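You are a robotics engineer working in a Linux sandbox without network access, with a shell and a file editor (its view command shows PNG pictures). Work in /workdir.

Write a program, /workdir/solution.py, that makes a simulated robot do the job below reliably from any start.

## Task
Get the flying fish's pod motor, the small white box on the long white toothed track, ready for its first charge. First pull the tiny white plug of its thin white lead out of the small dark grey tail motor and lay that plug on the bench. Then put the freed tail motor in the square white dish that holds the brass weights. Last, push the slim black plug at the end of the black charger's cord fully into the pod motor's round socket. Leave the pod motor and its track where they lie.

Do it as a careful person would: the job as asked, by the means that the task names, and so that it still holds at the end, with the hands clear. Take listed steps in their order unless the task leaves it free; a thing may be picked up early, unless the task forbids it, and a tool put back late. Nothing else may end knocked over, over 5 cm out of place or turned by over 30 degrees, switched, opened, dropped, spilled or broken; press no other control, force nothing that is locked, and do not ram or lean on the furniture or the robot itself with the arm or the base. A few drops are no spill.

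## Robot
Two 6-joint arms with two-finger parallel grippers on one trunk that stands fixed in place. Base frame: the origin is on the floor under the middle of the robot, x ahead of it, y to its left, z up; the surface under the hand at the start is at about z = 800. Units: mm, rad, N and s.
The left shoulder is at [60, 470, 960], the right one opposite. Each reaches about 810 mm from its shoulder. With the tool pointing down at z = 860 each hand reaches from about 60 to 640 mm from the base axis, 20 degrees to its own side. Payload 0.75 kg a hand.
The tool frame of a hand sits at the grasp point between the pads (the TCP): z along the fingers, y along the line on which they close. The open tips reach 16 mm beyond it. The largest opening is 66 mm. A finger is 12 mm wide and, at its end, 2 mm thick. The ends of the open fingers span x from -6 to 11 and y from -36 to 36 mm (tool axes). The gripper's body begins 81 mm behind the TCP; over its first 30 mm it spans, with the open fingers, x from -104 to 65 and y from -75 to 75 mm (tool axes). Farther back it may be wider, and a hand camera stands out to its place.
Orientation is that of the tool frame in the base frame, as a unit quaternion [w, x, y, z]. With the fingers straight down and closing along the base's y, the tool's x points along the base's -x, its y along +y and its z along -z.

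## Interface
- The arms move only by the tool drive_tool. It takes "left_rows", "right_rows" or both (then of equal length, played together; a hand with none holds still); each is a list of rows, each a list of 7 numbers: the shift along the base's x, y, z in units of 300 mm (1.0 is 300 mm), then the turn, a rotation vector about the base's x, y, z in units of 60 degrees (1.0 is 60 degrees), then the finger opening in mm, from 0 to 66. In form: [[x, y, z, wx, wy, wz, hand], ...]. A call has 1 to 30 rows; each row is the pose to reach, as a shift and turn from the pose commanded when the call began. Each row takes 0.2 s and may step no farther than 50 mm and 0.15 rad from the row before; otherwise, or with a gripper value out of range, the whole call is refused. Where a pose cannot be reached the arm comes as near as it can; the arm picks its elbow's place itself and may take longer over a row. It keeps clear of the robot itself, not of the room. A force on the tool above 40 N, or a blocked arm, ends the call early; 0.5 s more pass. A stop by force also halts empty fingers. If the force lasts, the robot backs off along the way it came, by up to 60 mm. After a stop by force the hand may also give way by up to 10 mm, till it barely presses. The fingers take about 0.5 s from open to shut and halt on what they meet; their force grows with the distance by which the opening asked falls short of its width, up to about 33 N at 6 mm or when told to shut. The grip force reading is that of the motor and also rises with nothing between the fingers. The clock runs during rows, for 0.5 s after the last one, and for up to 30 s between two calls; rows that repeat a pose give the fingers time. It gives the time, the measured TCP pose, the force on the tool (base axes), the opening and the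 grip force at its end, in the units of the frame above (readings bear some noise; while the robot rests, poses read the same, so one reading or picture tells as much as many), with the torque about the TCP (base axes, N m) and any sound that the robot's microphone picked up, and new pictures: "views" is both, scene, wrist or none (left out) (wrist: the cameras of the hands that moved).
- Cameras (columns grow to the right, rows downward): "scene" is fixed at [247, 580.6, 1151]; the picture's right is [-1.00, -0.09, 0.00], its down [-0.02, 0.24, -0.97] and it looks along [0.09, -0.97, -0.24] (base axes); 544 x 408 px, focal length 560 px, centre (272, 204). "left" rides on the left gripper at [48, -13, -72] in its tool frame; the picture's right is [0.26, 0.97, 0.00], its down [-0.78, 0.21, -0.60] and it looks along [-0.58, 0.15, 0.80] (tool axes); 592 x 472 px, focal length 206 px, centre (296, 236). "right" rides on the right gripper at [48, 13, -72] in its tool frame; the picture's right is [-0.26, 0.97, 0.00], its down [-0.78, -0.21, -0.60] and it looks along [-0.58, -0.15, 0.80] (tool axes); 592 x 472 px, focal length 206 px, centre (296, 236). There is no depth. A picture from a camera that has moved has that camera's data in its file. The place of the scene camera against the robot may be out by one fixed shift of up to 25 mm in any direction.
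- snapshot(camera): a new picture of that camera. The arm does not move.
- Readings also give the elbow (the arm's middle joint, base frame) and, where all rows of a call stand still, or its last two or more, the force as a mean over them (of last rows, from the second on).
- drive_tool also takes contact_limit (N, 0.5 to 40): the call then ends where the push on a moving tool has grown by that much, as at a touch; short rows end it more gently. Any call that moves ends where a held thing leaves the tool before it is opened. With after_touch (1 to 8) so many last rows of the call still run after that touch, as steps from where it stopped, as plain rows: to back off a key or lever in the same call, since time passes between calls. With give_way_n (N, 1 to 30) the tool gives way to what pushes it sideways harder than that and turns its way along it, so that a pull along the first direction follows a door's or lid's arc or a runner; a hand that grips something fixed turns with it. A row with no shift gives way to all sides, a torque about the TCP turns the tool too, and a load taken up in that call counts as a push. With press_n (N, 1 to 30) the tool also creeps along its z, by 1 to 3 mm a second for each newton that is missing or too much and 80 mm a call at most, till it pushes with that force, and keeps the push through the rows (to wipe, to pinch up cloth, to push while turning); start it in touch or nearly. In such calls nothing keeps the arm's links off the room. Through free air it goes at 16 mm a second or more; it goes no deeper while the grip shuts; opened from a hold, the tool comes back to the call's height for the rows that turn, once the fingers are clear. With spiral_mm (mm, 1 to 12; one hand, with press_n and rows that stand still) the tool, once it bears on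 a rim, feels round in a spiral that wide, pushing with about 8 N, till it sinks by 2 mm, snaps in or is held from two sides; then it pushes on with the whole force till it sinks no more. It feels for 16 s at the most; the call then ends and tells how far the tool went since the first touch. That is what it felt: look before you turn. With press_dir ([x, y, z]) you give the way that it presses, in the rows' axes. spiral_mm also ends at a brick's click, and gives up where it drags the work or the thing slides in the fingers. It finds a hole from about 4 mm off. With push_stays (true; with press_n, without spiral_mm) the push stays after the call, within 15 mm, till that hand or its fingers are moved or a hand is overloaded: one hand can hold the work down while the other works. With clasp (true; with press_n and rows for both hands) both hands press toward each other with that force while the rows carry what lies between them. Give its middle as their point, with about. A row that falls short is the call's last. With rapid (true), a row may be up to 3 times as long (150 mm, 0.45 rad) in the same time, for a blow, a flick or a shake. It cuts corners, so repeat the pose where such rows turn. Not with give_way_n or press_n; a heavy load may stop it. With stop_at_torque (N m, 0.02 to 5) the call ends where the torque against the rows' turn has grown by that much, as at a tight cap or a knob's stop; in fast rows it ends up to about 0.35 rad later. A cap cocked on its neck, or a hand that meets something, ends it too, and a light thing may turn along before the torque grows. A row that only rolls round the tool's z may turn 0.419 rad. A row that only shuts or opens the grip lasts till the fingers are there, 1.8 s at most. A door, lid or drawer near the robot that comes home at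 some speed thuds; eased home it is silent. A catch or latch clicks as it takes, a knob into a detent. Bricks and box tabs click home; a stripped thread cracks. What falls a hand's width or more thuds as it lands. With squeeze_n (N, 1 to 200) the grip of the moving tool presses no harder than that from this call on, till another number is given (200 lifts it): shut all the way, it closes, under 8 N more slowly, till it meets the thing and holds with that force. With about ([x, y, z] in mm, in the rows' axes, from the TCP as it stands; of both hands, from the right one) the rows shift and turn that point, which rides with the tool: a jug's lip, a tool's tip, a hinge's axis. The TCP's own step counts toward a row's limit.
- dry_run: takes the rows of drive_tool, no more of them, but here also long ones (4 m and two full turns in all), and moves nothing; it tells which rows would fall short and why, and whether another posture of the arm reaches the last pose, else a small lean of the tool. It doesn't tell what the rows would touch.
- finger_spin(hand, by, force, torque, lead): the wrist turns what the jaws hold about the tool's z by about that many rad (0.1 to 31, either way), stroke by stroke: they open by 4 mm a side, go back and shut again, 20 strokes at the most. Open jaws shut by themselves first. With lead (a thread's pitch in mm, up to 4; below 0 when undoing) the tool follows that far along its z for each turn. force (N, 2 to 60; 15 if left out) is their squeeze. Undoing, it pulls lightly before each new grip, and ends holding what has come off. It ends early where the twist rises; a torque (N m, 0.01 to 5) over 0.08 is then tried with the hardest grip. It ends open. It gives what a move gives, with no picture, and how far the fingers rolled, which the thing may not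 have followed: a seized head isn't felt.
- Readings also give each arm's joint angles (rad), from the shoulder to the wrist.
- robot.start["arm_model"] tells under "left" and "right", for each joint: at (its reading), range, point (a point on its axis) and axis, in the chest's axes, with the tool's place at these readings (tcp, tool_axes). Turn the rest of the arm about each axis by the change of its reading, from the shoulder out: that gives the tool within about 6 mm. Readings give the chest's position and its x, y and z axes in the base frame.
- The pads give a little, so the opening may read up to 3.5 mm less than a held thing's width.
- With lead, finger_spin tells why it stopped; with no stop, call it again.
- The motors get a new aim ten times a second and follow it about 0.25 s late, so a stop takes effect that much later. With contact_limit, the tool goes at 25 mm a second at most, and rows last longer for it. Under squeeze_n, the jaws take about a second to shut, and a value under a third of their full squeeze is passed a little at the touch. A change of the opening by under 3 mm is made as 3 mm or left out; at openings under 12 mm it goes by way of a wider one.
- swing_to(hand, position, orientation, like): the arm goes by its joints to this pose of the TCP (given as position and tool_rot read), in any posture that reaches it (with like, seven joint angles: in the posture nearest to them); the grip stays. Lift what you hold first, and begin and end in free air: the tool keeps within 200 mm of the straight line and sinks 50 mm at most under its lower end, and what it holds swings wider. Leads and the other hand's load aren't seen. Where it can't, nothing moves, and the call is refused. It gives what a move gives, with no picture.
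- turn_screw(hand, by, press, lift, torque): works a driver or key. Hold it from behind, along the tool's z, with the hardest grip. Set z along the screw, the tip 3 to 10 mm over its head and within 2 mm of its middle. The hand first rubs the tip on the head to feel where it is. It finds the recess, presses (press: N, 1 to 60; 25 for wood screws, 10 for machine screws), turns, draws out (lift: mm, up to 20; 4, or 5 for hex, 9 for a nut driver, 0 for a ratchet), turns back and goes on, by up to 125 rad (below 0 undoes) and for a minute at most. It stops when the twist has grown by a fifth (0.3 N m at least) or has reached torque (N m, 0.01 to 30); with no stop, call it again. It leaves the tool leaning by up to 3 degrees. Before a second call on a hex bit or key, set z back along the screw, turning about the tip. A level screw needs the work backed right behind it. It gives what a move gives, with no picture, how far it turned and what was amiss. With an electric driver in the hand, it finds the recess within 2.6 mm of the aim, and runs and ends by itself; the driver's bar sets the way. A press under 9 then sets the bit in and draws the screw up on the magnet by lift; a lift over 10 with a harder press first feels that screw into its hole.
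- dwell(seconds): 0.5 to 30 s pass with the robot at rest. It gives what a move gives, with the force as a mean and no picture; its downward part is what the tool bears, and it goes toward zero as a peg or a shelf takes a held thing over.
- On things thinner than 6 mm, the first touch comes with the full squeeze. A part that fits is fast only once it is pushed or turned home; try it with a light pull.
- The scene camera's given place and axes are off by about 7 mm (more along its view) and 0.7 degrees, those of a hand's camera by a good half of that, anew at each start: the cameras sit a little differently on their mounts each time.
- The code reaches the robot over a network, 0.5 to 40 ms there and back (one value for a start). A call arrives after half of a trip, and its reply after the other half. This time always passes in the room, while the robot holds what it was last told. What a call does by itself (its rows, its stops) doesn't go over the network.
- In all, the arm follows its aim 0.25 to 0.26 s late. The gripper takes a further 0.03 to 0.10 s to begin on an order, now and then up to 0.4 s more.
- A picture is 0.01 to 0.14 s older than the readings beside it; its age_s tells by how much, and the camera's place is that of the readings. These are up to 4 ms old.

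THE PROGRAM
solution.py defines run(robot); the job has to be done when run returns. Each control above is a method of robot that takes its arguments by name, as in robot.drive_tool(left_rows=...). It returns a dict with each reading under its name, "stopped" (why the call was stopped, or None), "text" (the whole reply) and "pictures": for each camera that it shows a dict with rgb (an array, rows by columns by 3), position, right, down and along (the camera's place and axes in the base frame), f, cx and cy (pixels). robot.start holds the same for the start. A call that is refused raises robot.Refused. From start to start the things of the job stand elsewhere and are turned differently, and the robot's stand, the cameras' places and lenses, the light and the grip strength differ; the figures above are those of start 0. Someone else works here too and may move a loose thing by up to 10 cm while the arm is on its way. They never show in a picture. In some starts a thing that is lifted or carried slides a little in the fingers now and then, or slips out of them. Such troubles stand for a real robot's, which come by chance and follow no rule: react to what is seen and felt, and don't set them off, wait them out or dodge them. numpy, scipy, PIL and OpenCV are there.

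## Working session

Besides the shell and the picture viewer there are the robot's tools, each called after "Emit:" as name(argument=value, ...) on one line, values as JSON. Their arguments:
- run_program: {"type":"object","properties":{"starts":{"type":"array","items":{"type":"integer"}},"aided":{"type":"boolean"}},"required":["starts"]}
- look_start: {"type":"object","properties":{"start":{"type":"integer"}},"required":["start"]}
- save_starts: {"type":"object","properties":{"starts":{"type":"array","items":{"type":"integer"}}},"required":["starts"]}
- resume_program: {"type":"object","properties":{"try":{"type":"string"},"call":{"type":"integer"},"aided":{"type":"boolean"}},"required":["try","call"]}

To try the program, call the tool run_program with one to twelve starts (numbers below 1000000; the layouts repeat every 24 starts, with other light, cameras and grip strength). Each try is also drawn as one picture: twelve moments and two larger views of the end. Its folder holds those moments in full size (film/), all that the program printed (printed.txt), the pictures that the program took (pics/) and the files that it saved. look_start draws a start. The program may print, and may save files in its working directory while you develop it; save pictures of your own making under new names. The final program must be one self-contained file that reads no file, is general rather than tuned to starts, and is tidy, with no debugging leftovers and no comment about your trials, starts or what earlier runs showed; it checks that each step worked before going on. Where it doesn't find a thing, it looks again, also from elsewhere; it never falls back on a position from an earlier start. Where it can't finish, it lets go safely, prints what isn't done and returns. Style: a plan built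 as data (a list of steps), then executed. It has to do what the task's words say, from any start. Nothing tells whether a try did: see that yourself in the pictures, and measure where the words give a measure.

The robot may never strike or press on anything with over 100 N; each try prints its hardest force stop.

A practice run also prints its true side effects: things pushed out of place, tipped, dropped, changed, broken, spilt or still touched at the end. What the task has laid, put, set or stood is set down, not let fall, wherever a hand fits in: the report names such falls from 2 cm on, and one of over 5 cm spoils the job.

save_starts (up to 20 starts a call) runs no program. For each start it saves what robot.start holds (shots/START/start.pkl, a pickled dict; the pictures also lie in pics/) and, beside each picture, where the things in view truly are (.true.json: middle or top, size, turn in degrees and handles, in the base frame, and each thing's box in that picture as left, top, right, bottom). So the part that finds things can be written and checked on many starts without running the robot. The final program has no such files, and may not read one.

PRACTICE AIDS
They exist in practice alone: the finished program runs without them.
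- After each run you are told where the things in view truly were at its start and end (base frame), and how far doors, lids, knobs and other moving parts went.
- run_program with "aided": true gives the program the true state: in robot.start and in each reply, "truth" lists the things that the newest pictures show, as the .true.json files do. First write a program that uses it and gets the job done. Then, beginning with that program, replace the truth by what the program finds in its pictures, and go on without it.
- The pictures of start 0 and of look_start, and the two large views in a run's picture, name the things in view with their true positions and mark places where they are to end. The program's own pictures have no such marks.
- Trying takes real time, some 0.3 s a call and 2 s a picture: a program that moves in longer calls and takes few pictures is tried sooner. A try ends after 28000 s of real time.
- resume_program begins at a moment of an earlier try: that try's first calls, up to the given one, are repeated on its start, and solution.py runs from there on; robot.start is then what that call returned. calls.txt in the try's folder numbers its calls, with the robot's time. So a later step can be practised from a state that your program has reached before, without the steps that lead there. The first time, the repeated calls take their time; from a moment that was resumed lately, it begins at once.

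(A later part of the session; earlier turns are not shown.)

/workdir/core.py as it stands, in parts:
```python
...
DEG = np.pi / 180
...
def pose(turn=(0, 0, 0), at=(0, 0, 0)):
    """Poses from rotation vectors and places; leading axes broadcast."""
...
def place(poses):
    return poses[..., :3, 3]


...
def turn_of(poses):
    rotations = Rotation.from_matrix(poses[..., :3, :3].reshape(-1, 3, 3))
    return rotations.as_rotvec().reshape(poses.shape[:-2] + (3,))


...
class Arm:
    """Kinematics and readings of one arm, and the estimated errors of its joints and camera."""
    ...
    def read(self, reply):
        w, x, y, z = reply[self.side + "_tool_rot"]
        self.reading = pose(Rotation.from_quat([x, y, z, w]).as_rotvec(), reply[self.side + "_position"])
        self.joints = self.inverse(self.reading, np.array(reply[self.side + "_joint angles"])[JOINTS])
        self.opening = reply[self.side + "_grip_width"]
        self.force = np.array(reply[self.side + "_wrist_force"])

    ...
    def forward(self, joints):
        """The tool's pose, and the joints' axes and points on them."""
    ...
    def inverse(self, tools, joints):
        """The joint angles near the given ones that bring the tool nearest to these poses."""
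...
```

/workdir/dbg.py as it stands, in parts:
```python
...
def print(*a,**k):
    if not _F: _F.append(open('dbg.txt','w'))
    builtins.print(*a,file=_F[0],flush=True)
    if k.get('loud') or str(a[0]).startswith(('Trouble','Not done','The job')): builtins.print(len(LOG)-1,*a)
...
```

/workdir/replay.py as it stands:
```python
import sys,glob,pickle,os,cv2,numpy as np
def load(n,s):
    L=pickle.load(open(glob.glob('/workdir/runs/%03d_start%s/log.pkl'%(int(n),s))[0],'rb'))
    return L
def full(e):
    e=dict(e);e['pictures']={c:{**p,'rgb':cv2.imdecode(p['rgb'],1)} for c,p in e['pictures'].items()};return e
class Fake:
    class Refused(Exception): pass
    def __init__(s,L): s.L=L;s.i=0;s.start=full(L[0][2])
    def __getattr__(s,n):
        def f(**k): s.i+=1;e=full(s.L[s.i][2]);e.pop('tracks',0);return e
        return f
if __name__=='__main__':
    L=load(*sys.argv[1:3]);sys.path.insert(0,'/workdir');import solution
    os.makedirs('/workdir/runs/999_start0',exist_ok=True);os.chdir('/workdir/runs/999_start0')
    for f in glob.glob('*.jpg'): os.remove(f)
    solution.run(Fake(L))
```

```bash
cd /workdir; cat src/h_steps.py; cat dbg.py exp.py; cat d.sh
```

```text
# ---------------------------------------------------------------- the steps of the job

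LOOKOUTS = [((470, 70), (490, -170)), ((350, 50), (360, -230)), ((540, 130), (450, -300)),
            ((380, 0), (300, -330))]
ENOUGH_ROOM = 2.3
SEATED_DEPTH = PLUG_TIP - PLUG_SHOULDER
TRIES = 5


class Job(Worker):
    unplugged = connected = False

    def survey(self):
        """Looks over the bench with both hands until every thing is found."""
        def missing():
            return [thing for thing in (self.pod, self.dish, self.motor, self.plug) if thing.local is None]

        for spots in LOOKOUTS:
            if not missing():
                return
            for arm in self.arms:
                arm.asked_opening = 66.0
            self.drive({arm: arm.path(lookout(*spot), 30) for arm, spot in zip(self.arms, spots)})
            for arm in self.arms:
                self.look(arm)
                for thing in missing():
                    self.discover(arm, thing)
        for thing in missing():
            raise Lost(thing)

    def take_motor(self, arm, grip):
        self.make_way_for(arm)
        self.reach(arm, self.motor, grip, MOTOR_OPENING)
        self.grasp(arm, self.motor)

    def stage(self):
        """Moves the tail motor to where the left hand can hold it while the right one pulls its plug."""
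        motor, obstacles = self.motor, self.obstacles(self.motor)

        def reached(spots):
            return np.minimum(ease(self.left, spots @ HOLDING_GRIP, MOTOR_OPENING, obstacles),
                              ease(self.right, spots @ LEAD_PLUG_GRIP, 26, obstacles))

        if min(reached(motor.at[None]), freedom(motor.at[None], obstacles)) > 0.4:
            return
        spots = spots_around(motor.at)
        free = freedom(spots, obstacles)
        spots, free = spots[free > 0.3], free[free > 0.3]
        worth = np.minimum(free, reached(spots)) - 0.001 * norm(place(spots) - place(motor.at), axis=1)
        score, arm, grip, goal = best_carry(self.arms, motor.at, spots, worth, obstacles)
        if score < 0:
            raise Trouble("there is no place for the tail motor that both hands reach")
        self.take_motor(arm, grip)
        self.carry(motor, goal, 14)
        self.servo(arm, [motor], lambda: shift(z=14) @ goal @ inv(motor.local), 4.0)
        self.set_down(motor, goal, MOTOR_OPENING)
        self.see(arm, motor)

    def unplug(self):
        """The left hand holds the tail motor on the bench; the right one draws the lead's plug out."""
        left, right, motor = self.left, self.right, self.motor
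        self.travel(right, motor.at @ shift(y=-70, z=60) @ LEAD_PLUG_GRIP)
        self.reach(left, motor, HOLDING_GRIP, MOTOR_OPENING)
        self.grasp(left, motor)
        self.see(left, motor)
        self.reach(right, motor, LEAD_PLUG_GRIP, 26)
        plug_shows = shows_lead_plug(self.view, inv(right.camera) @ motor.at)
        self.set_fingers(right, 0)
        if right.opening > 2 or plug_shows:
            self.pull_lead_plug()
        self.unplugged, motor.shape = True, SHAPES["motor"]
        self.lower(right, shift(z=BENCH + 1 - tip_of(right.tool)[2]) @ right.tool)
        self.back_off(right, 22)
        self.set_down(motor, level(motor.at, BENCH), MOTOR_OPENING)
        self.see(left, motor)

    def pull_lead_plug(self):
        """Pulls straight back; the plug is out if it is still in the fingers well away from the motor."""
        right, motor = self.right, self.motor
        self.check_grip(right, LEAD_PLUG_WIDTH, "lead's plug")
        self.move(right, motor.at @ shift(y=-PULL_LENGTH) @ inv(motor.at) @ right.tool, 3.0)
        self.check_grip(right, LEAD_PLUG_WIDTH, "lead's plug")
        self.see(self.left, motor)
        if tip_of(inv(motor.at) @ right.tool)[1] > tip_of(LEAD_PLUG_GRIP)[1] - PULL_LENGTH / 2:
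            raise Trouble("the lead's plug does not come out")

    def way_into_dish(self, spots, worth, weights=None):
        return best_carry(self.arms, self.motor.at, self.dish.at @ spots, worth,
                          self.obstacles(self.motor, weights=weights), 5.0)

    def free_berth(self):
        spots, rooms = berths(self.weights)
        return self.way_into_dish(spots, np.where(rooms > ENOUGH_ROOM, np.minimum(rooms / 4, 1), -1))

    def make_room(self):
        """Shifts weights a little within the dish until the motor fits along one of its walls."""
        for _ in range(4):
            arm = self.inspect(self.dish)
            self.weights = find_weights(self.view, inv(arm.camera) @ self.dish.at)
            if self.free_berth()[0] > 0:
                return
            options = []
            for berth in wall_spots(DISH_INSIDE - MOTOR_FOOT[0] - ENOUGH_ROOM, 0)[:, 0]:
                in_way = gap_to_motor(berth, np.array(self.weights)) < ENOUGH_ROOM
                if in_way.any():
                    weight, others = self.weights[in_way.argmax()], np.delete(self.weights, in_way.argmax(), 0)
                    places = [weight, new_place_for(weight, others, berth)]
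                    frames = [self.dish.at @ shift(*spot, DISH_FLOOR) for spot in places]
                    score, arm, grip = best_grip(self.arms, all_round((0, 0, 6), (20, 27, 34)), frames,
                                                 WEIGHT_OPENING, self.obstacles(weights=others), 5.0)
                    score = min(score, self.way_into_dish(berth[None], 1, others)[0]) / in_way.sum()
                    options.append((score, arm, grip, *frames))
            score, *how = max(options, key=lambda option: option[0], default=[-1])
            if score < 0:
                break
            self.shift_weight(*how)
        raise Trouble("there is no room for the tail motor in the dish")

    def shift_weight(self, arm, grip, start, goal):
        weight, dish = self.weight, self.dish
        goal = inv(dish.at) @ goal
        square = pose(np.arctan2(grip[1, 1], grip[0, 1]) * UP)
        self.world.assume(weight, start @ square, on_surface(0.5, 2))
        grip = inv(square) @ grip
        self.make_way_for(arm)
        self.reach(arm, weight, grip, WEIGHT_OPENING, from_above=True)
        self.grasp(arm, weight)
        spot = upright(*place(dish.at @ goal), yaw_of(weight.at))
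        self.carry(weight, spot, 6)
        self.set_down(weight, spot, WEIGHT_OPENING)
        weight.forget()

    def stow(self):
        motor, dish = self.motor, self.dish
        score, arm, grip, goal = self.free_berth()
        if score < 0:
            raise Trouble("there is no room for the tail motor in the dish")
        berth = inv(dish.at) @ goal
        self.take_motor(arm, grip)
        self.carry(motor, dish.at @ berth, 27)
        for height, within in ((27, 2.5), (17, 1.3)):
            self.servo(arm, [motor, dish], lambda: shift(z=height) @ dish.at @ berth @ inv(motor.local),
                       within, 3.0)
        self.set_down(motor, dish.at @ berth, GEARBOX_WIDTH + 9)
        self.see(arm, motor, dish)

    def stowed(self):
        """Whether the tail motor stands free on the dish's floor."""
        at = inv(self.dish.at) @ self.motor.at
        return (not self.motor.holder and room_in_dish(at[None], [])[0] > -4
                and place(at)[2] < DISH_FLOOR + 6 and at[2, 2] > np.cos(12 * DEG))

    def plug_offset(self):
        """Where the charger plug's tip is from the socket's mouth, by both cameras; y is its depth."""
        self.see(self.right, self.pod, self.plug)
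        self.look(self.left, self.pod, self.plug)
        return apply(inv(self.pod.at) @ self.plug.at, [(0, PLUG_TIP, PLUG_RADIUS)])[0] - SOCKET

    def before_socket(self, gap, above=0.0):
        return self.pod.at @ shift(*SOCKET) @ shift(y=-gap - PLUG_TIP, z=above - PLUG_RADIUS)

    def present_plug(self, gap, above=0.0):
        """The tool pose that brings the held charger plug's tip to this gap before the socket."""
        return self.before_socket(gap, above) @ inv(self.plug.local)

    def connect(self):
        """The right hand brings the charger's plug and pushes it in while the left one holds the pod."""
        left, right, pod, plug = self.left, self.right, self.pod, self.plug
        self.make_way_for(right)
        self.reach(right, plug, PLUG_GRIP, 30)
        self.lower(right, shift(z=-3) @ right.tool)
        self.grasp(right, plug)
        self.see(right, plug)
        self.carry(plug, self.before_socket(50), 4)
        self.see(right, pod, plug)
        self.reach(left, pod, POD_GRIP, 58)
        self.pinch(left, pod.width, pod.name)
        self.world.loosen(pod, on_surface(2, 1.5))
        self.see(left, pod)
        self.move(right, self.present_plug(14, 2), 3.0, 1.5)
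        self.plug_offset()
        if not any(self.enter_socket() and self.push_home() for _ in range(5)):
            raise Trouble("the charger plug does not go into the socket")
        plug.shape = SHAPES["seated plug"]
        self.world.assume(plug, self.before_socket(-SEATED_DEPTH), spread(3, 4))
        self.back_off(right, 24)
        self.world.loosen(pod, on_surface(2, 3))
        self.back_off(left, 58)
        self.connected = norm(self.plug_offset() - (0, SEATED_DEPTH, 0)) < 3

    def enter_socket(self):
        """Lines the plug up and feeds its tip in; tells whether it has entered."""
        right = self.right
        self.move(right, self.present_plug(6, 1), 3.0, 1.5)
        self.plug_offset()
        for _ in range(8):
            self.move(right, self.present_plug(3), 1.5, 1.0)
            if norm(self.plug_offset()[::2]) < 0.9:
                break
        self.drive({right: right.path(self.present_plug(-6), 1.0)}, touching=True)
        self.world.loosen(self.pod, on_surface(0.5, 1))
        self.world.loosen(self.plug, spread(1, 1))
        offset = self.plug_offset()
        return offset[1] > 1.5 and norm(offset[::2]) < 2

    def push_home(self):
        """Pushes along the socket, harder each time, until the plug snaps in or is seen to be home."""
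        right = self.right
        self.sounds = ""
        for force in (14, 21, 28):
            way = (right.reading @ inv(right.tool) @ self.pod.at)[:3, 1]
            self.stay(right, 12, press_n=force, press_dir=way.tolist())
            right.rebase()
            self.world.loosen(self.pod, on_surface(1.5, 2))
            self.world.loosen(self.plug, spread(1.5, 2))
            if "snap" in self.sounds:
                return True
            offset = self.plug_offset()
            if norm(offset[::2]) > 2.5:
                return False
        return offset[1] > SEATED_DEPTH - 1

    def put_back(self, thing):
        """Sets a held thing down again where it was taken up."""
        arm = thing.holder
        if thing is self.plug:
            self.move(arm, thing.at @ shift(y=-15) @ inv(thing.local), 3.0)
        if norm(place(thing.at) - place(thing.taken_from)) > 8:
            self.carry(thing, thing.taken_from, 10)
        self.set_down(thing, thing.taken_from, thing.width + 12)

    def clear_hands(self):
        """Lets go of everything, low down, and parks the hands."""
        for arm in (self.right, self.left):
            for _ in range(3):
                with contextlib.suppress(Trouble, self.robot.Refused):
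                    if self.held_by(arm):
                        self.put_back(self.held_by(arm))
                    elif tip_of(arm.tool)[2] < BENCH + 60:
                        self.back_off(arm, arm.opening + 14)
                    self.park(arm)
                    break

    def achieve(self, step):
        """Works through a step's actions, afresh after any trouble, until its check passes."""
        for _ in range(TRIES):
            try:
                self.survey()
                for action in step.actions:
                    if not step.check(self):
                        action(self)
                if step.check(self):
                    return True
                raise Trouble("the result is not as it should be")
            except (Trouble, self.robot.Refused) as trouble:
                print(f"Trouble on the way to {step.goal}: {trouble}")
                self.clear_hands()
                for thing in (self.weight, getattr(trouble, "thing", self.weight)):
                    thing.forget()
        return False


# ---------------------------------------------------------------- the plan

Step = collections.namedtuple("Step", "goal actions check")

PLAN = [
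    Step("pull the lead's plug out of the tail motor and lay it on the bench",
         [Job.stage, Job.unplug], lambda job: job.unplugged),
    Step("put the tail motor in the dish", [Job.make_room, Job.stow], Job.stowed),
    Step("push the charger's plug into the pod motor's socket", [Job.connect], lambda job: job.connected)]


def run(robot):
    job = Job(robot)
    left_to_do = list(itertools.dropwhile(job.achieve, PLAN))
    job.clear_hands()
    for step in left_to_do:
        print(f"Not done: {step.goal}")
    if not left_to_do:
        print("The job is done.")


# ================= DEBUG =================
import pickle,time,traceback
np.set_printoptions(precision=1,suppress=True,linewidth=220)
import builtins
_F=[]
def print(*a,**k):
    if not _F: _F.append(open('dbg.txt','w'))
    builtins.print(*a,file=_F[0],flush=True)
    if k.get('loud') or str(a[0]).startswith(('Trouble','Not done','The job')): builtins.print(len(LOG)-1,*a)
LOG=[];STATE=dict(n=0,items=[],line='',t0=time.time())
def _overlay(view,items):
    o=cv2.resize(view.rgb[:340,96:496,::-1],None,fx=2,fy=2,interpolation=cv2.INTER_CUBIC);o=(255*(np.clip(o,0,255)/255)**.75).astype('u1');off=np.array([96,0]);s=2
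    for shape,at,ok in items:
        _,px,n,t,wt=view.edges(shape,at)
        for p,ww in list(zip((px-off)*s+.5,wt))[::2]:
            if ww>0 and abs(p).max()<5000: cv2.circle(o,(int(p[0]*8),int(p[1]*8)),4,(0,255,0) if ok else (0,0,255),-1,cv2.LINE_AA,3)
    return o
class Rec:
    def __init__(s,r): s.r=r;s.start=r.start;s.Refused=r.Refused;s.keep('start',{},r.start)
    def keep(s,name,kw,o):
        e={k:v for k,v in o.items() if k!='pictures'};e['pictures']={c:{k:(cv2.imencode('.png',v)[1] if k=='rgb' else v) for k,v in p.items()} for c,p in o.get('pictures',{}).items()};LOG.append((name,kw,e))
    def __getattr__(s,name):
        def f(**kw):
            o=getattr(s.r,name)(**kw);s.keep(name,kw,o)
            if o.get('stopped') or 'reach' in o['text'] or o.get('sound') or 'heard' in o['text']: print('   !',len(LOG)-1,o.get('stopped'),[l for l in o['text'].split('\n') if not l.startswith(('left','right','chest','clock'))])
            return o
        return f
VERBOSE=True
def _wrap(cls,name):
    def deco(f):
        old=getattr(cls,name);setattr(cls,name,lambda *a,**k:f(old,*a,**k))
    return deco
@_wrap(Worker,'drive')
def _(old,s,paths,*aa,**k):
    o=old(s,paths,*aa,**k)
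    for a,p in paths.items():
        if VERBOSE: print('%3d mv %s n%d t%.0f'%(len(LOG)-1,a.side[0],len(p),LOG[-1][2]['clock']),tip_of(a.tool),'err',tip_of(a.tool)-tip_of(p[-1]),turn_of(a.tool@inv(p[-1]))/DEG,'F',a.force.round(),'w',a.opening)
    return o
@_wrap(Worker,'set_fingers')
def _(old,s,a,w):
    old(s,a,w);print('%3d fingers %s %.0f ->'%(len(LOG)-1,a.side[0],w),a.opening,LOG[-1][2][a.side+'_grip_force'],tip_of(a.tool),'F',a.force.round())
@_wrap(World,'track')
def _(old,s,v,a,t):
    g,_,d=s.expect(a,t);m=old(s,v,a,t);LOG[-1][2].setdefault('tracks',[]).append(dict(name=t.name,side=a.side,shape=[k for k in SHAPES if SHAPES[k] is t.shape][0],guess=g,doubt=d,free=np.packbits(v.free>0),at=m and m.at,q=m and m.quality,ok=t.accepts(m),held=t.holder and t.holder.side,cam=a.camera,tool=a.tool))
    if m:
        e=twist_of(inv(g)@m.at);STATE['line']+=' | %s d%.0f q%.2f s%.2f e%.1f/%.1f m%.0f%s'%(t.name[:4],norm(place(g)),m.quality,m.shown,norm(e[3:]),norm(e[:3])/DEG,m.surprise,'' if t.accepts(m) else ' X');STATE['items'].append((t.shape,m.at,t.accepts(m)))
    else: STATE['line']+=' | %s none'%t.name[:4]
    return m
@_wrap(World,'search')
def _(old,s,v,a,t,*r):
    m=old(s,v,a,t,*r);print('    search',t.name,m and ('q%.2f s%.2f m%.0f'%(m.quality,m.shown,m.surprise),place(a.camera@m.at),round(yaw_of(a.camera@m.at)/DEG)));return m
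@_wrap(Job,'plug_offset')
def _(old,s):
    r=old(s);print('    REL',r,turn_of(inv(s.pod.at)@s.plug.at)/DEG);return r
_fw=find_weights
def find_weights(*a):
    r=_fw(*a);print('    weights',np.array(r).tolist() and np.array(r).round(1).tolist());return r
@_wrap(Worker,'look')
def _(old,s,a,*w,**k):
    STATE.update(items=[],line='');r=old(s,a,*w,**k);n=len(LOG)-1;print('%3d look %s'%(n,a.side[0])+STATE['line'])
    o=_overlay(s.view,STATE['items']);cv2.putText(o,'%d %s'%(n,a.side[0]),(4,24),0,.8,(0,255,255),2);cv2.imwrite('o%03d.jpg'%n,o);return r
def finish(job):
    for t in job.world.known(): print('est',t.name,place(t.at),round(yaw_of(t.at)/DEG,1))
    print('offsets',[a.offsets/DEG for a in job.arms],'calls',len(LOG),'real',round(time.time()-STATE['t0']))
    pickle.dump(LOG,open('log.pkl','wb'))
_run=run
_Job_init=Job.__init__
def _init(s,r): _Job_init(s,r);STATE['job']=s
Job.__init__=_init
for _n in 'survey stage unplug make_room shift_weight stow connect enter_socket push_home clear_hands put_back'.split():
    def _mk(n):
        old=getattr(Job,n)
        def f(s,*a,**k):
            print('==',n,'t',LOG[-1][2]['clock']);r=old(s,*a,**k)
            if r is not None: print('   ->',r)
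            return r
        setattr(Job,n,f);return old,f
    _o,_f=_mk(_n)
    for _s in PLAN: _s.actions[:]=[_f if x is _o else x for x in _s.actions]
_slp=shows_lead_plug
def shows_lead_plug(view,at):
    top = apply(at, box(about(1.5), (-40, -36), [18.3]))
    print('    leadplug white',np.median(sample(view.grey, view.project(top))),np.median(view.grey[:160]));return _slp(view,at)
def run(robot):
    try: _run(Rec(robot))
    except Exception: print(traceback.format_exc()[-700:],loud=True)
    finish(STATE['job'])
#!/bin/bash
# d.sh RUN START [from to] : compact debug log
f=$(printf "/workdir/runs/%03d_start%s/dbg.txt" $1 $2)
awk -v a=${3:-0} -v b=${4:-9999} '{ if ($1+0>0) n=$1+0; if (n>=a && n<=b) print }' $f | sed -E 's/ +/ /g; s/\[ /[/g; s/ \]/]/g; s/(err \[[^]]*\]) \[[^]]*\]/\1/; s/\.([] ])/\1/g; s/array//g' | cut -c1-${W:-130} | { if [ -n "$Q" ]; then grep -v ' mv '; else cat; fi; }
```

```bash
cd /workdir; cat lag1.py; cat sub.py; cat sh.py; python3 lag1.py 13 0 | awk '$1>=146 && $1<=170 || $1>=206 && $1<=240' | cut -c1-200
```

```text
import sys
from core import *
from replay import load,full
np.set_printoptions(precision=1,suppress=True,linewidth=220)
L=load(*sys.argv[1:3]);st=full(L[0][2])
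for side in ('right','left'):
    a=Arm(side,st);cmd=a.reading.copy();q0=a.joints.copy();c0=q0.copy()
    print(side)
    for i,(n,kw,e) in enumerate(L[1:],1):
        rows=kw.get(side+'_rows')
        if rows is None: continue
        r=np.array(rows[-1]);new=pose(r[3:6]*60*DEG)@pose(turn_of(cmd));new[:3,3]=place(cmd)+r[:3]*300;cmd=new
        a.read(e);c=a.inverse(cmd,a.joints)
        print('%3d n%2d'%(i,len(rows)),'dc',np.round((c-c0)*1e3).astype(int),'dq',np.round((a.joints-q0)*1e3).astype(int),'lag',np.round((c-a.joints)*1e3).astype(int),place(cmd)-place(a.reading))
        q0=a.joints.copy();c0=c
def sub(f,a,b):
    f='/workdir/src/'+f if '/' not in f else f
    s=open(f).read();assert a in s,(f,a);open(f,'w').write(s.replace(a,b,1))
def cut(f,a,b,new):
    f='/workdir/src/'+f if '/' not in f else f
    s=open(f).read();i=s.index(a);j=s.index(b,i) if b else len(s);open(f,'w').write(s[:i]+new+s[j:])
import sys,glob
from mont import *
d=glob.glob('runs/%03d_start%s'%(int(sys.argv[1]),sys.argv[2]))[0];F=sorted(glob.glob(d+'/o*.jpg'))
if len(sys.argv)>3:
    a=sys.argv[3]
    if '-' in a: lo,hi=map(int,a.split('-'));F=[f for f in F if lo<=int(f[-7:-4])<=hi]
    else: F=[f for f in F if int(f[-7:-4]) in map(int,a.split(','))]
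n=len(F);c=2 if n<=4 else 3 if n<=9 else 4
mont(F[:16],c,'v/a.png',min(1,1600/c/800))
146 n 3 dc [ -9  15 -24   2  16  -9] dq [ -5  15 -11  10  14 -14] lag [ -8  68 -44  15   2 -21] [  3.1   0.2 -25.8]
147 n 2 dc [  6  -1   0 -12 -15  10] dq [ 0  1 -1 -9 -9  1] lag [ -1  66 -44  12  -3 -13] [  1.7   3.1 -24.9]
148 n 2 dc [  2 -51  11   8   4   1] dq [ 3 -2 -3  2  2  1] lag [ -2  17 -30  18  -2 -13] [4.  5.6 0.5]
149 n 2 dc [-1  1 10  0  0  2] dq [ 0 -6 15  2 -6  3] lag [ -4  25 -34  16   5 -15] [ 3.8  4.2 -3. ]
150 n 2 dc [ -5  47 -31  -6  10  -7] dq [  0   1 -14  -2  10  -7] lag [ -8  71 -52  12   6 -15] [  4.5   0.3 -25.4]
151 n 3 dc [ -1   7  10   0 -11  10] dq [-1  8 -1  0 -9 11] lag [ -8  70 -41  12   4 -16] [  2.5  -1.8 -28.6]
152 n 1 dc [0 0 0 0 0 0] dq [ 0  0  1  0 -1  0] lag [ -8  70 -41  12   5 -16] [  2.5  -1.7 -28.4]
153 n 2 dc [  0 -55  13   0   7 -11] dq [-2 -5  0  0 19 -9] lag [ -6  20 -28  13  -7 -18] [ 6.5  3.2 -2.1]
154 n 2 dc [  5  52  -9  -1 -14  10] dq [  1   1   9  -2 -28   5] lag [ -2  71 -46  14   7 -13] [  0.    2.  -27.3]
155 n 2 dc [  1   1 -17   5  22  -1] dq [  2   6 -23  -2  30   5] lag [ -2  66 -39  20  -1 -19] [ -0.    2.8 -25.9]
156 n 2 dc [  0 -49  36   4 -25  -8] dq [  1  -5  27   4 -23  -4] lag [ -3  22 -31  21  -3 -23] [ 4.   5.3 -2.2]
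157 n 2 dc [ -5   0 -20   0  15  -2] dq [ -2  -2 -12   7   9  -3] lag [ -6  24 -39  14   4 -22] [ 6.5  3.7 -1.1]
158 n 2 dc [ 1 43 -8 -8  5  3] dq [ 0  1 -1 -4  5 -9] lag [ -6  66 -46  10   3 -11] [  3.3   0.6 -24.6]
159 n 1 dc [0 0 0 0 0 0] dq [0 0 0 0 0 0] lag [ -5  66 -46  10   3 -10] [  3.2   0.7 -24.5]
160 n 2 dc [ 1  2 11 -1 -5  6] dq [ 0  0  9  0 -7  4] lag [ -4  68 -44   8   6  -8] [  1.9   0.1 -26.3]
161 n 2 dc [  1   1 -15  -1  10   3] dq [ 0 -1 -9 -2 11  5] lag [ -3  69 -50   9   5 -10] [  2.7   1.9 -25. ]
162 n 2 dc [  1   3  13   1 -14 -10] dq [  0   2  -1  -2 -10   1] lag [ -3  69 -36  12   1 -21] [ -0.4   0.2 -29.6]
163 n 2 dc [ 1  0  5  7  9 -4] dq [  0   2   9   7   2 -13] lag [ -2  68 -40  12   8 -12] [ -1.    0.8 -27.3]
164 n 2 dc [  1 -46  -4  -7  -4  13] dq [  1  -3 -17  -5  12  15] lag [ -2  25 -27  10  -9 -14] [ 4.2  4.4 -5.1]
165 n 3 dc [  0   2  22   5 -11 -10] dq [  0   0  21  -3 -15  -1] lag [ -2  27 -26  18  -4 -24] [ 2.2  4.5 -6.7]
166 n 1 dc [0 0 0 0 0 0] dq [0 0 0 0 0 0] lag [ -2  27 -26  18  -4 -24] [ 2.3  4.4 -6.8]
167 n 2 dc [  0   0 -17   4   9  -6] dq [  1  -1 -10   9   6 -17] lag [ -3  28 -33  13  -1 -13] [ 3.9  4.2 -5.3]
168 n 2 dc [ -1  39   4 -10  -6  17] dq [  0   1   9 -11  -8  19] lag [ -4  65 -38  14   2 -15] [  0.6   0.7 -26.3]
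169 n 2 dc [ -1  -1 -16   9  11 -12] dq [-1  0 -8  5  7 -6] lag [ -4  64 -46  19   6 -21] [  1.5   2.6 -23. ]
170 n 1 dc [0 0 0 0 0 0] dq [ 0  0 -1  0  1  1] lag [ -4  64 -45  19   6 -21] [  1.5   2.4 -23.1]
206 n 5 dc [  1  57   6 -11 -21  -1] dq [ -1   0  38   5 -37 -11] lag [ -1  61 -29   9   0 -21] [ -0.2   0.6 -26.9]
207 n 3 dc [  2   5 -30  -7  18  11] dq [  0   2 -21 -10  17   7] lag [  0  63 -38  12   1 -17] [  0.3   3.  -25.4]
208 n 2 dc [  1   5  11  11 -13   0] dq [ 3  7 -3  2 -6  2] lag [ -1  61 -24  21  -6 -19] [ -1.4   1.9 -27.9]
209 n 2 dc [ -8 -50  15   2  -6  -6] dq [ 0 -1  1  3 -2  2] lag [ -9  11 -10  20  -9 -28] [ 4.4  0.6 -2.1]
210 n 2 dc [-1 -3  4 -9  7 -4] dq [ 1 -4  8 -6 -2 -6] lag [-11  12 -14  17   0 -26] [ 4.8 -0.9 -2.1]
211 n 2 dc [ -2   0 -16  10   4   7] dq [-3 -2 -3  4  5  2] lag [ -9  14 -27  22  -1 -21] [6.3 2.7 2. ]
212 n 1 dc [0 0 0 0 0 0] dq [ 0  1 -4  0  3  1] lag [ -9  13 -24  23  -4 -22] [6.  2.5 1.5]
213 n 2 dc [  0  -1  18   4 -15  -8] dq [-1  1  1  4 -7 -1] lag [ -8  11  -6  23 -11 -30] [ 3.6  0.9 -3.1]
214 n 2 dc [ 1 -3  8  0 -2 -3] dq [  1  -5  20   1 -12  -8] lag [ -8  14 -18  22  -1 -25] [ 3.9  1.8 -1.3]
215 n 2 dc [  1  47 -32  -2  22  12] dq [ 0  0 -2  2  8  5] lag [ -7  61 -48  18  13 -18] [  3.    1.7 -20.7]
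216 n 2 dc [ 1  2 -9 -5  2  0] dq [ -1   0 -17   2  12  -2] lag [ -5  63 -40  12   3 -17] [  2.7   1.1 -24.8]
217 n 3 dc [  4   4  18  -4 -16   2] dq [ 3  7  7 -8 -8  6] lag [ -3  60 -29  16  -6 -21] [  0.9   1.3 -26. ]
218 n 2 dc [ -1 -49  11  10  -7 -11] dq [  1  -2   2   5  -7 -10] lag [ -5  13 -19  21  -6 -22] [4.  3.4 0.2]
219 n 1 dc [0 0 0 0 0 0] dq [ 0  0 -2  0  1  0] lag [ -5  13 -18  21  -7 -23] [ 3.9  3.3 -0.1]
220 n 2 dc [ -1  -3   0 -10  12  12] dq [ 0 -7  4 -8 -1  9] lag [ -6  17 -22  19   6 -20] [ 2.9  1.7 -2.1]
221 n 2 dc [ -1  46 -22   6   9  -4] dq [  0   3 -17   3  20   0] lag [ -7  59 -27  21  -6 -24] [  1.9   0.3 -25.9]
222 n 3 dc [ -1   2  22   0 -22  -2] dq [  0   3  16   3 -18  -3] lag [ -8  58 -21  18  -9 -22] [  1.9  -1.3 -27.4]
223 n 2 dc [ -1 -41  -5  -2   5   4] dq [-2 -1  3  0 -1  2] lag [ -7  18 -29  16  -3 -21] [6.3 3.1 0. ]
224 n 3 dc [ 1 -2 -6 -3  3 -1] dq [  0   0 -22  -5  10   2] lag [ -6  16 -13  18 -11 -24] [ 4.1  1.8 -3.6]
225 n 3 dc [  1  -1  24   7 -13  -3] dq [  0   0  27   5 -18  -6] lag [ -6  15 -16  20  -5 -22] [ 3.5  2.4 -2.3]
226 n 1 dc [0 0 0 0 0 0] dq [0 0 0 0 1 0] lag [ -6  16 -16  20  -6 -22] [ 3.5  2.4 -2.6]
227 n 3 dc [  8  55 -61 -29  50  25] dq [  3   7 -36 -22  43  18] lag [ -1  63 -40  13   1 -15] [  0.9   3.3 -24.4]
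228 n 2 dc [  2   5  -6  -1 -10   0] dq [ 3  3 -6 -3 -8  4] lag [ -2  65 -40  16  -2 -19] [  1.3   3.1 -25.5]
229 n 2 dc [-1  3 12  4 11 -4] dq [ 1  1 15  4 -1 -6] lag [ -3  66 -43  16  10 -17] [  0.4   1.5 -25.9]
230 n 3 dc [ -6  -1 -24  -6   4   6] dq [  1   3 -26  -6  11  10] lag [-10  63 -41  17   3 -21] [  4.5  -0.5 -24.3]
231 n 2 dc [ -2 -45  31  10 -17 -14] dq [ -5   1  -2   8   0 -12] lag [ -7  17  -8  19 -14 -22] [ 3.7  0.8 -6.3]
232 n 3 dc [ 8 -3 13 -7 -6  8] dq [  2   0  16  -2 -10  10] lag [ -2  14 -10  14 -11 -23] [ 1.8  3.  -4.1]
233 n 1 dc [0 0 0 0 0 0] dq [0 0 1 0 0 0] lag [ -2  15 -11  14 -11 -24] [ 1.9  3.  -4.2]
234 n 2 dc [  1  50 -42  -6  28  -5] dq [ 3  0 -9 -5  7 -4] lag [ -4  65 -44  12  11 -25] [  1.1   1.2 -25.3]
235 n 2 dc [-5  4 -7  0  9  1] dq [-1  1 -1  2  8 -9] lag [ -9  69 -51  10  12 -15] [  4.2  -0.5 -25.3]
236 n 2 dc [-2  3 -6 -2  1  9] dq [ -2   9 -16  -3  12   6] lag [ -8  63 -41  11   1 -12] [  4.3  -0.3 -24.5]
237 n 2 dc [  0 -48  38   2 -18   2] dq [ 0  2 13 -2 -5  8] lag [ -7  13 -16  15 -11 -18] [ 5.5  1.7 -1.4]
238 n 4 dc [  1 -10 -15   6  -7 -10] dq [  0  -9 -12   1 -11  -5] lag [ -7  13 -20  19  -7 -22] [4.8 2.8 0.3]
239 n 3 dc [ 1 49  9 -1 22  3] dq [-1  0 30  2  3  1] lag [ -5  62 -41  16  12 -20] [  0.9   0.7 -23.6]
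240 n 1 dc [0 0 0 0 0 0] dq [-1  2 -4  2  4 -2] lag [ -5  59 -37  15   7 -18] [  1.    0.7 -23.4]
```

```bash
cd /workdir; ./d.sh 13 0 195 245
```

```text
195 look r | tail d125 q0.63 s1.00 e0.6/0.6 m2
196 mv r n1 t324 [398.5 -136.9 817.5] err [0.3 0 0.8] F [11 8 -4] w 40.0
197 look r | tail d124 q0.60 s1.00 e0.2/0.3 m1
198 fingers r 0 -> 21.0 32.9 [399.2 -137.3 817.6] F [10 7 -0]
199 mv r n2 t328 [400.2 -136.8 845.1] err [1.1 0.5 -3.2] F [-1 0 -10] w 21.0
200 mv r n6 t330 [488.4 -22.3 845.1] err [-0.2 -0.2 -3.2] F [-19 -18 -0] w 21.0
201 look r | tail d124 q0.60 s0.84 e0.8/1.0 m1 | dish d157 q0.77 s0.47 e6.4/1.2 m2 | pod d218 q0.78 s0.65 e0.5/0.4 m1
202 mv r n2 t332 [489.7 -22 844.3] err [0.7 -0.7 -4.2] F [23 19 -3] w 21.0
203 mv r n2 t333 [489.3 -20.3 847.3] err [0.3 1 -1.2] F [21 19 -4] w 21.0
204 look r | tail d124 q0.63 s0.83 e0.2/0.4 m1 | dish d159 q0.78 s0.51 e0.4/0.0 m0 | pod d214 q0.80 s0.63 e0.3/0.3 m1
205 look r | tail d125 q0.62 s0.83 e0.1/0.2 m0 | dish d159 q0.80 s0.52 e0.1/0.1 m0 | pod d214 q0.80 s0.63 e0.1/0.3 m1
206 mv r n4 t337 [488 -22.7 836.2] err [-1.4 -1.7 -2.4] F [6 4 5] w 21.0
207 mv r n2 t338 [489.8 -22.3 840.9] err [0.4 -1.2 2.3] F [-19 -17 -0] w 21.0
208 mv r n1 t339 [489.4 -20.1 838] err [0 1 -0.6] F [-2 -3 5] w 21.0
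209 mv r n1 t340 [489.7 -19.7 838.4] err [0.3 1.3 -0.2] F [11 10 -5] w 21.0
210 mv r n1 t341 [488.8 -20.9 837.8] err [-0.6 0.2 -0.8] F [14 14 -6] w 21.0
211 mv r n1 t342 [489.8 -21.8 839.7] err [0.4 -0.7 1.1] F [-1 -1 -8] w 21.0
212 look r | tail d125 q0.61 s0.83 e0.2/0.4 m0 | dish d152 q0.75 s0.52 e0.4/0.1 m0 | pod d209 q0.74 s0.64 e0.1/0.2 m0
213 mv r n1 t344 [491.1 -20.4 839.9] err [1.6 0.5 1.1] F [20 20 -3] w 21.0
214 mv r n1 t345 [489.3 -21.8 837] err [-0.2 -0.9 -1.8] F [9 8 -6] w 21.0
215 mv r n1 t346 [488.3 -22.2 837.3] err [-1.2 -1.3 -1.5] F [-13 -12 1] w 21.0
216 mv r n1 t347 [489.9 -20.5 842.9] err [0.4 0.4 4.1] F [-19 -17 -1] w 21.0
217 mv r n2 t348 [488.8 -21.4 836] err [-0.7 -0.5 -2.8] F [-18 -16 -0] w 21.0
218 mv r n1 t349 [488.8 -19.7 837] err [-0.7 1.2 -1.8] F [7 8 -8] w 21.0
219 look r | tail d125 q0.62 s0.83 e0.1/0.1 m0 | dish d148 q0.80 s0.51 e0.1/0.1 m0 | pod d206 q0.77 s0.63 e0.2/0.2 m0
220 mv r n1 t352 [489.7 -20.8 840.1] err [0.1 0.1 1.2] F [16 15 -5] w 21.0
221 mv r n1 t352 [489 -19.9 843.1] err [-0.6 0.9 4.2] F [-19 -16 -0] w 21.0
222 mv r n2 t354 [488.4 -20.5 836.9] err [-1.1 0.4 -2] F [5 4 5] w 21.0
223 mv r n1 t354 [488.7 -21.7 836.1] err [-0.9 -0.8 -2.8] F [-3 -1 -8] w 21.0
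224 mv r n2 t356 [491.7 -19.7 842.6] err [2.1 1.2 3.7] F [3 3 -6] w 21.0
225 mv r n2 t357 [489 -21.9 834.4] err [-0.6 -1 -4.5] F [6 7 -6] w 21.0
226 look r | tail d125 q0.59 s0.83 e0.8/1.1 m1 | dish d146 q0.77 s0.52 e0.2/0.1 m0 | pod d204 q0.73 s0.65 e0.1/0.2 m0
227 mv r n2 t359 [488.8 -22.3 839.1] err [-0.8 -1.6 0.8] F [-15 -16 0] w 21.0
228 mv r n1 t360 [490.4 -19.9 839.7] err [0.8 0.9 1.4] F [-13 -12 3] w 21.0
229 mv r n1 t361 [486.6 -21.7 834.1] err [-3 -0.9 -4.2] F [-13 -14 1] w 21.0
230 mv r n2 t362 [490.1 -19.3 840.4] err [0.5 1.4 2.1] F [-16 -13 -0] w 21.0
231 mv r n1 t363 [491.8 -20 841.1] err [2.2 0.7 2.7] F [15 14 -3] w 21.0
232 mv r n2 t364 [489.6 -21 835.8] err [-0 -0.3 -2.5] F [22 18 -3] w 21.0
233 look r | tail d124 q0.60 s0.84 e0.3/0.4 m0 | dish d147 q0.79 s0.53 e0.4/0.1 m0 | pod d206 q0.76 s0.65 e0.2/0.2 m0
234 mv r n1 t366 [489.2 -19.6 838.6] err [-0.4 1 0.5] F [-14 -13 1] w 21.0
235 mv r n1 t367 [487.9 -20.3 838.2] err [-1.7 0.3 0.1] F [-19 -17 0] w 21.0
236 mv r n1 t368 [489.3 -20.9 837.2] err [-0.3 -0.3 -0.8] F [-20 -18 -0] w 21.0
237 mv r n1 t369 [487.8 -23 832] err [-1.8 -2.4 -6.1] F [22 21 -5] w 21.0
238 mv r n3 t370 [492.9 -18.8 842.5] err [3.3 1.8 4.4] F [15 14 -5] w 21.0
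239 mv r n2 t371 [486.3 -24.3 831.9] err [-3.3 -3.7 -6.1] F [6 5 2] w 21.0
240 look r | tail d124 q0.63 s0.84 e0.4/0.4 m1 | dish d142 q0.71 s0.55 e0.3/0.1 m0 | pod d201 q0.72 s0.68 e0.1/0.2 m0
Trouble on the way to put the tail motor in the dish: the right hand does not get to its place
== clear_hands t 372.1
== put_back t 372.1
241 mv r n1 t374 [487.8 -21.3 846.9] err [1.7 2.6 3.7] F [0 -0 -8] w 21.0
242 mv r n1 t374 [486.4 -23.4 843] err [0.4 0.6 -0.2] F [23 20 -3] w 21.0
243 mv r n6 t376 [397 -135 849.7] err [-1.4 2.1 6.6] F [14 11 -4] w 21.0
244 mv r n2 t378 [398.7 -138.7 841.2] err [0.3 -1.6 -2] F [-8 -6 3] w 21.0
245 mv r n1 t378 [397.4 -137 826.3] err [-0.9 0 -0.9] F [3 1 5] w 21.0
```

```bash
cd /workdir; cat replay.py; cat > lag3.py <<'E'
import sys
from core import *
from replay import load,full
np.set_printoptions(precision=2,suppress=True,linewidth=220)
def data(run,start,side):
    L=load(run,start);st=full(L[0][2]);a=Arm(side,st);cmd=a.reading.copy();out=[];q0=a.joints.copy()
    for i,(n,kw,e) in enumerate(L[1:],1):
        rows=kw.get(side+'_rows')
        if rows is None: continue
        r=np.array(rows[-1]);new=pose(r[3:6]*60*DEG)@pose(turn_of(cmd));new[:3,3]=place(cmd)+r[:3]*300;cmd=new
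        a.read(e)
        if e['stopped'] or 'press_n' in kw: break
        c=a.inverse(cmd,a.joints)
        T,ax,pt=a.forward(a.joints);J=np.hstack([np.cross(ax,place(T)-pt)/1000,ax]).T
        w=np.r_[e[side+'_wrist_force'],e[side+'_torque']]
        out.append(dict(i=i,q=a.joints.copy(),e=c-a.joints,tau=J.T@w,J=J,w=w,dq=a.joints-q0,dx=np.r_[(place(cmd)-place(a.reading))/1000,turn_of(cmd@inv(a.reading))]));q0=a.joints.copy()
    return out
if __name__=='__main__':
    D=data('13','0','right')
    for d in D:
        if 204<=d['i']<=240: print(d['i'],'dq',(d['dq']*1e3).round().astype(int),'e',(d['e']*1e3).round().astype(int),'tau',d['tau'])
    for lo,hi in ((146,170),(206,240)):
        S=[d for d in D if lo<=d['i']<=hi]
        if len(S)<10: continue
        E=np.array([np.r_[d['e'],1] for d in S]);T=np.array([d['tau'] for d in S])
        K,res,*_=np.linalg.lstsq(E,T,rcond=None);print(S[0]['q']);print(K.T);print('rms',(E@K-T).std(0))
E
python3 lag3.py
```

```text
import sys,glob,pickle,os,cv2,numpy as np
def load(n,s):
    L=pickle.load(open(glob.glob('/workdir/runs/%03d_start%s/log.pkl'%(int(n),s))[0],'rb'))
    return L
def full(e):
    e=dict(e);e['pictures']={c:{**p,'rgb':cv2.imdecode(p['rgb'],1)} for c,p in e['pictures'].items()};return e
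class Fake:
    class Refused(Exception): pass
    def __init__(s,L): s.L=L;s.i=0;s.start=full(L[0][2])
    def __getattr__(s,n):
        def f(**k): s.i+=1;e=full(s.L[s.i][2]);e.pop('tracks',0);return e
        return f
if __name__=='__main__':
    L=load(*sys.argv[1:3]);sys.path.insert(0,'/workdir');import solution
    os.makedirs('/workdir/runs/999_start0',exist_ok=True);os.chdir('/workdir/runs/999_start0')
    for f in glob.glob('*.jpg'): os.remove(f)
    solution.run(Fake(L))
```

```bash
cd /workdir; python3 lag3.py 2>&1 | tail -60
```

```text
(no output)
```

```bash
cd /workdir; sed -i "s/        if e\['stopped'\] or 'press_n' in kw: break/        if e['stopped'] or 'press_n' in kw: cmd=a.reading.copy();continue/" lag3.py; python3 lag3.py 2>&1 | tail -60
```

```text
204 dq [ 0 -1  0  0  0  0] e [  0 -53  25  22  -6 -11] tau [-1.86 -0.38 -5.15 -0.12 -4.64  0.01]
205 dq [ 0 -1  0  0  0  0] e [  0 -53  25  22  -6 -11] tau [-2.09 -0.48 -5.06 -0.16 -4.5  -0.03]
206 dq [ -1   0  38   5 -37 -11] e [ 2 -2  5  8  4 -5] tau [-0.8  -3.54 -3.27  0.26 -1.24  0.04]
207 dq [  0   2 -21 -10  17   7] e [ 3  1 -5 10  6 -1] tau [ 1.14  2.7   6.44 -0.24  4.53  0.06]
208 dq [ 3  7 -3  2 -6  2] e [ 2 -2 11 19 -2 -3] tau [-0.14 -2.23 -0.44 -0.08  0.79 -0.09]
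209 dq [ 0 -1  1  3 -2  2] e [ -6 -47  14  17   0 -10] tau [-0.74  1.44 -1.98  0.01 -2.39  0.02]
210 dq [ 1 -4  8 -6 -2 -6] e [ -8 -46  10  14  10  -8] tau [-0.8   0.76 -3.71  0.19 -3.93  0.11]
211 dq [-3 -2 -3  4  5  2] e [ -6 -43  -5  20   9  -3] tau [ 0.1   4.56  2.61 -0.55  0.2  -0.15]
212 dq [ 0  1 -4  0  3  1] e [ -6 -44  -1  20   6  -4] tau [ 0.52  4.53  2.45 -0.4   0.12 -0.13]
213 dq [-1  1  1  4 -7 -1] e [ -5 -47  18  20  -2 -11] tau [-0.84 -0.7  -5.81  0.2  -4.78 -0.03]
214 dq [  1  -5  20   1 -12  -8] e [ -5 -44   6  19   8  -6] tau [-0.64  2.04 -1.46 -0.2  -2.36 -0.04]
215 dq [ 0  0 -2  2  8  5] e [ -4  -1 -15  17  18  -1] tau [ 0.84  1.5   4.31 -0.33  3.19 -0.04]
216 dq [ -1   0 -17   2  12  -2] e [-2  1 -7 10  8  0] tau [ 1.35  2.8   6.51 -0.33  4.54 -0.03]
217 dq [ 3  7  7 -8 -8  6] e [ 0 -3  6 14 -1 -4] tau [ 1.13  2.53  6.08 -0.2   4.25  0.06]
218 dq [  1  -2   2   5  -7 -10] e [ -2 -45   5  18   3  -3] tau [-0.09  3.31 -0.32 -0.24 -1.88 -0.03]
219 dq [ 0  0 -2  0  1  0] e [ -2 -45   6  18   2  -4] tau [-0.28  2.15 -0.99 -0.19 -1.99 -0.05]
220 dq [ 0 -7  4 -8 -1  9] e [ -3 -41   2  16  15  -1] tau [-0.98  0.27 -4.42  0.14 -4.31  0.  ]
221 dq [  0   3 -17   3  20   0] e [-4 -3  6 20  0 -7] tau [ 1.74  2.5   6.19 -0.29  4.42 -0.04]
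222 dq [  0   3  16   3 -18  -3] e [-5 -5 13 16 -5 -6] tau [-0.46 -3.18 -2.84  0.34 -1.04  0.02]
223 dq [-2 -1  3  0 -1  2] e [ -4 -40  -4  13   6  -2] tau [ 0.62  4.97  3.22 -0.2   0.6   0.01]
224 dq [  0   0 -22  -5  10   2] e [ -3 -42  10  15  -1  -6] tau [-0.34  2.9   0.73 -0.19 -0.69  0.04]
225 dq [  0   0  27   5 -18  -6] e [ -3 -44   9  17   3  -3] tau [-0.03  2.38 -0.62 -0.11 -1.77 -0.04]
226 dq [0 0 0 0 1 0] e [ -3 -43   9  17   3  -3] tau [-0.41  2.22 -0.82 -0.14 -1.88 -0.  ]
227 dq [  3   7 -36 -22  43  18] e [ 2  1 -7 12  6  1] tau [ 0.31  2.26  5.47 -0.33  3.99  0.02]
228 dq [ 3  3 -6 -3 -8  4] e [ 1  2 -6 14  3 -3] tau [1.03 0.6  4.02 0.06 3.72 0.04]
229 dq [ 1  1 15  4 -1 -6] e [ 0  3 -7 15 14 -1] tau [-0.07  1.35  4.35 -0.57  3.18 -0.06]
230 dq [  1   3 -26  -6  11  10] e [-7  1 -7 15  8 -5] tau [ 1.61  2.4   5.29 -0.02  3.93  0.  ]
231 dq [ -5   1  -2   8   0 -12] e [ -4 -41  18  17  -5  -5] tau [-0.88 -0.18 -3.96 -0.02 -3.6  -0.03]
232 dq [  2   0  16  -2 -10  10] e [  1 -44  15  12  -2  -6] tau [-2.47 -1.02 -5.94 -0.02 -4.92  0.02]
233 dq [0 0 1 0 0 0] e [  1 -44  15  12  -2  -6] tau [-1.29 -0.76 -5.58  0.22 -4.64  0.  ]
234 dq [ 3  0 -9 -5  7 -4] e [-1  3 -9 12 15 -9] tau [ 0.41  1.41  4.36 -0.15  3.28  0.08]
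235 dq [-1  1 -1  2  8 -9] e [ -6   6 -15  10  16   0] tau [ 1.44  2.38  6.16 -0.13  4.53  0.03]
236 dq [ -2   9 -16  -3  12   6] e [-5  0 -5 10  5  4] tau [ 1.29  2.82  6.56 -0.22  4.77 -0.  ]
237 dq [ 0  2 13 -2 -5  8] e [ -4 -46  11  13  -3  -1] tau [-1.29 -0.38 -5.94  0.25 -5.21  0.03]
238 dq [  0  -9 -12   1 -11  -5] e [ -4 -44   3  17   3  -4] tau [-0.72  1.26 -3.1  -0.14 -3.28 -0.09]
239 dq [-1  0 30  2  3  1] e [-2 -2 -5 15 15 -4] tau [-0.44 -2.25 -2.74  0.04 -1.48 -0.06]
240 dq [-1  2 -4  2  4 -2] e [-2 -4 -2 14 11 -2] tau [-0.42 -2.52 -2.81  0.12 -1.44 -0.02]
[0.73 0.88 1.01 0.26 1.03 2.06]
[[ -31.69   12.29 -113.01  -93.44  -55.76  -63.07    1.47]
 [ 221.15  -68.5  -449.6   -80.81 -242.89 -130.68    1.4 ]
 [ 339.82   47.92 -727.88 -196.68 -437.25 -251.36    5.41]
 [ -41.76    3.93   35.26  -21.74   10.89    2.36    0.24]
 [ 182.23   72.94 -431.13 -136.16 -280.65 -158.52    4.19]
 [   0.74    0.93   -2.51   -7.39   -6.57   -4.27    0.15]]
rms [0.57 1.34 2.39 0.15 1.45 0.03]
[0.74 0.86 0.98 0.31 1.01 2.06]
[[ -87.63   17.14 -115.36   49.31 -105.99  -22.44    0.13]
 [ -81.3   -77.3  -372.95   69.85 -266.    -55.84    0.21]
 [-105.47   43.1  -562.85  146.38 -452.74  -99.34    2.3 ]
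 [ -18.09    3.6    27.41  -31.65   13.41   -7.61    0.25]
 [ -60.48   75.84 -349.79   98.19 -306.05  -77.98    2.11]
 [  -2.63    0.33    1.26  -13.97    0.09   -6.49    0.17]]
rms [0.45 1.27 2.06 0.15 1.24 0.04]
```

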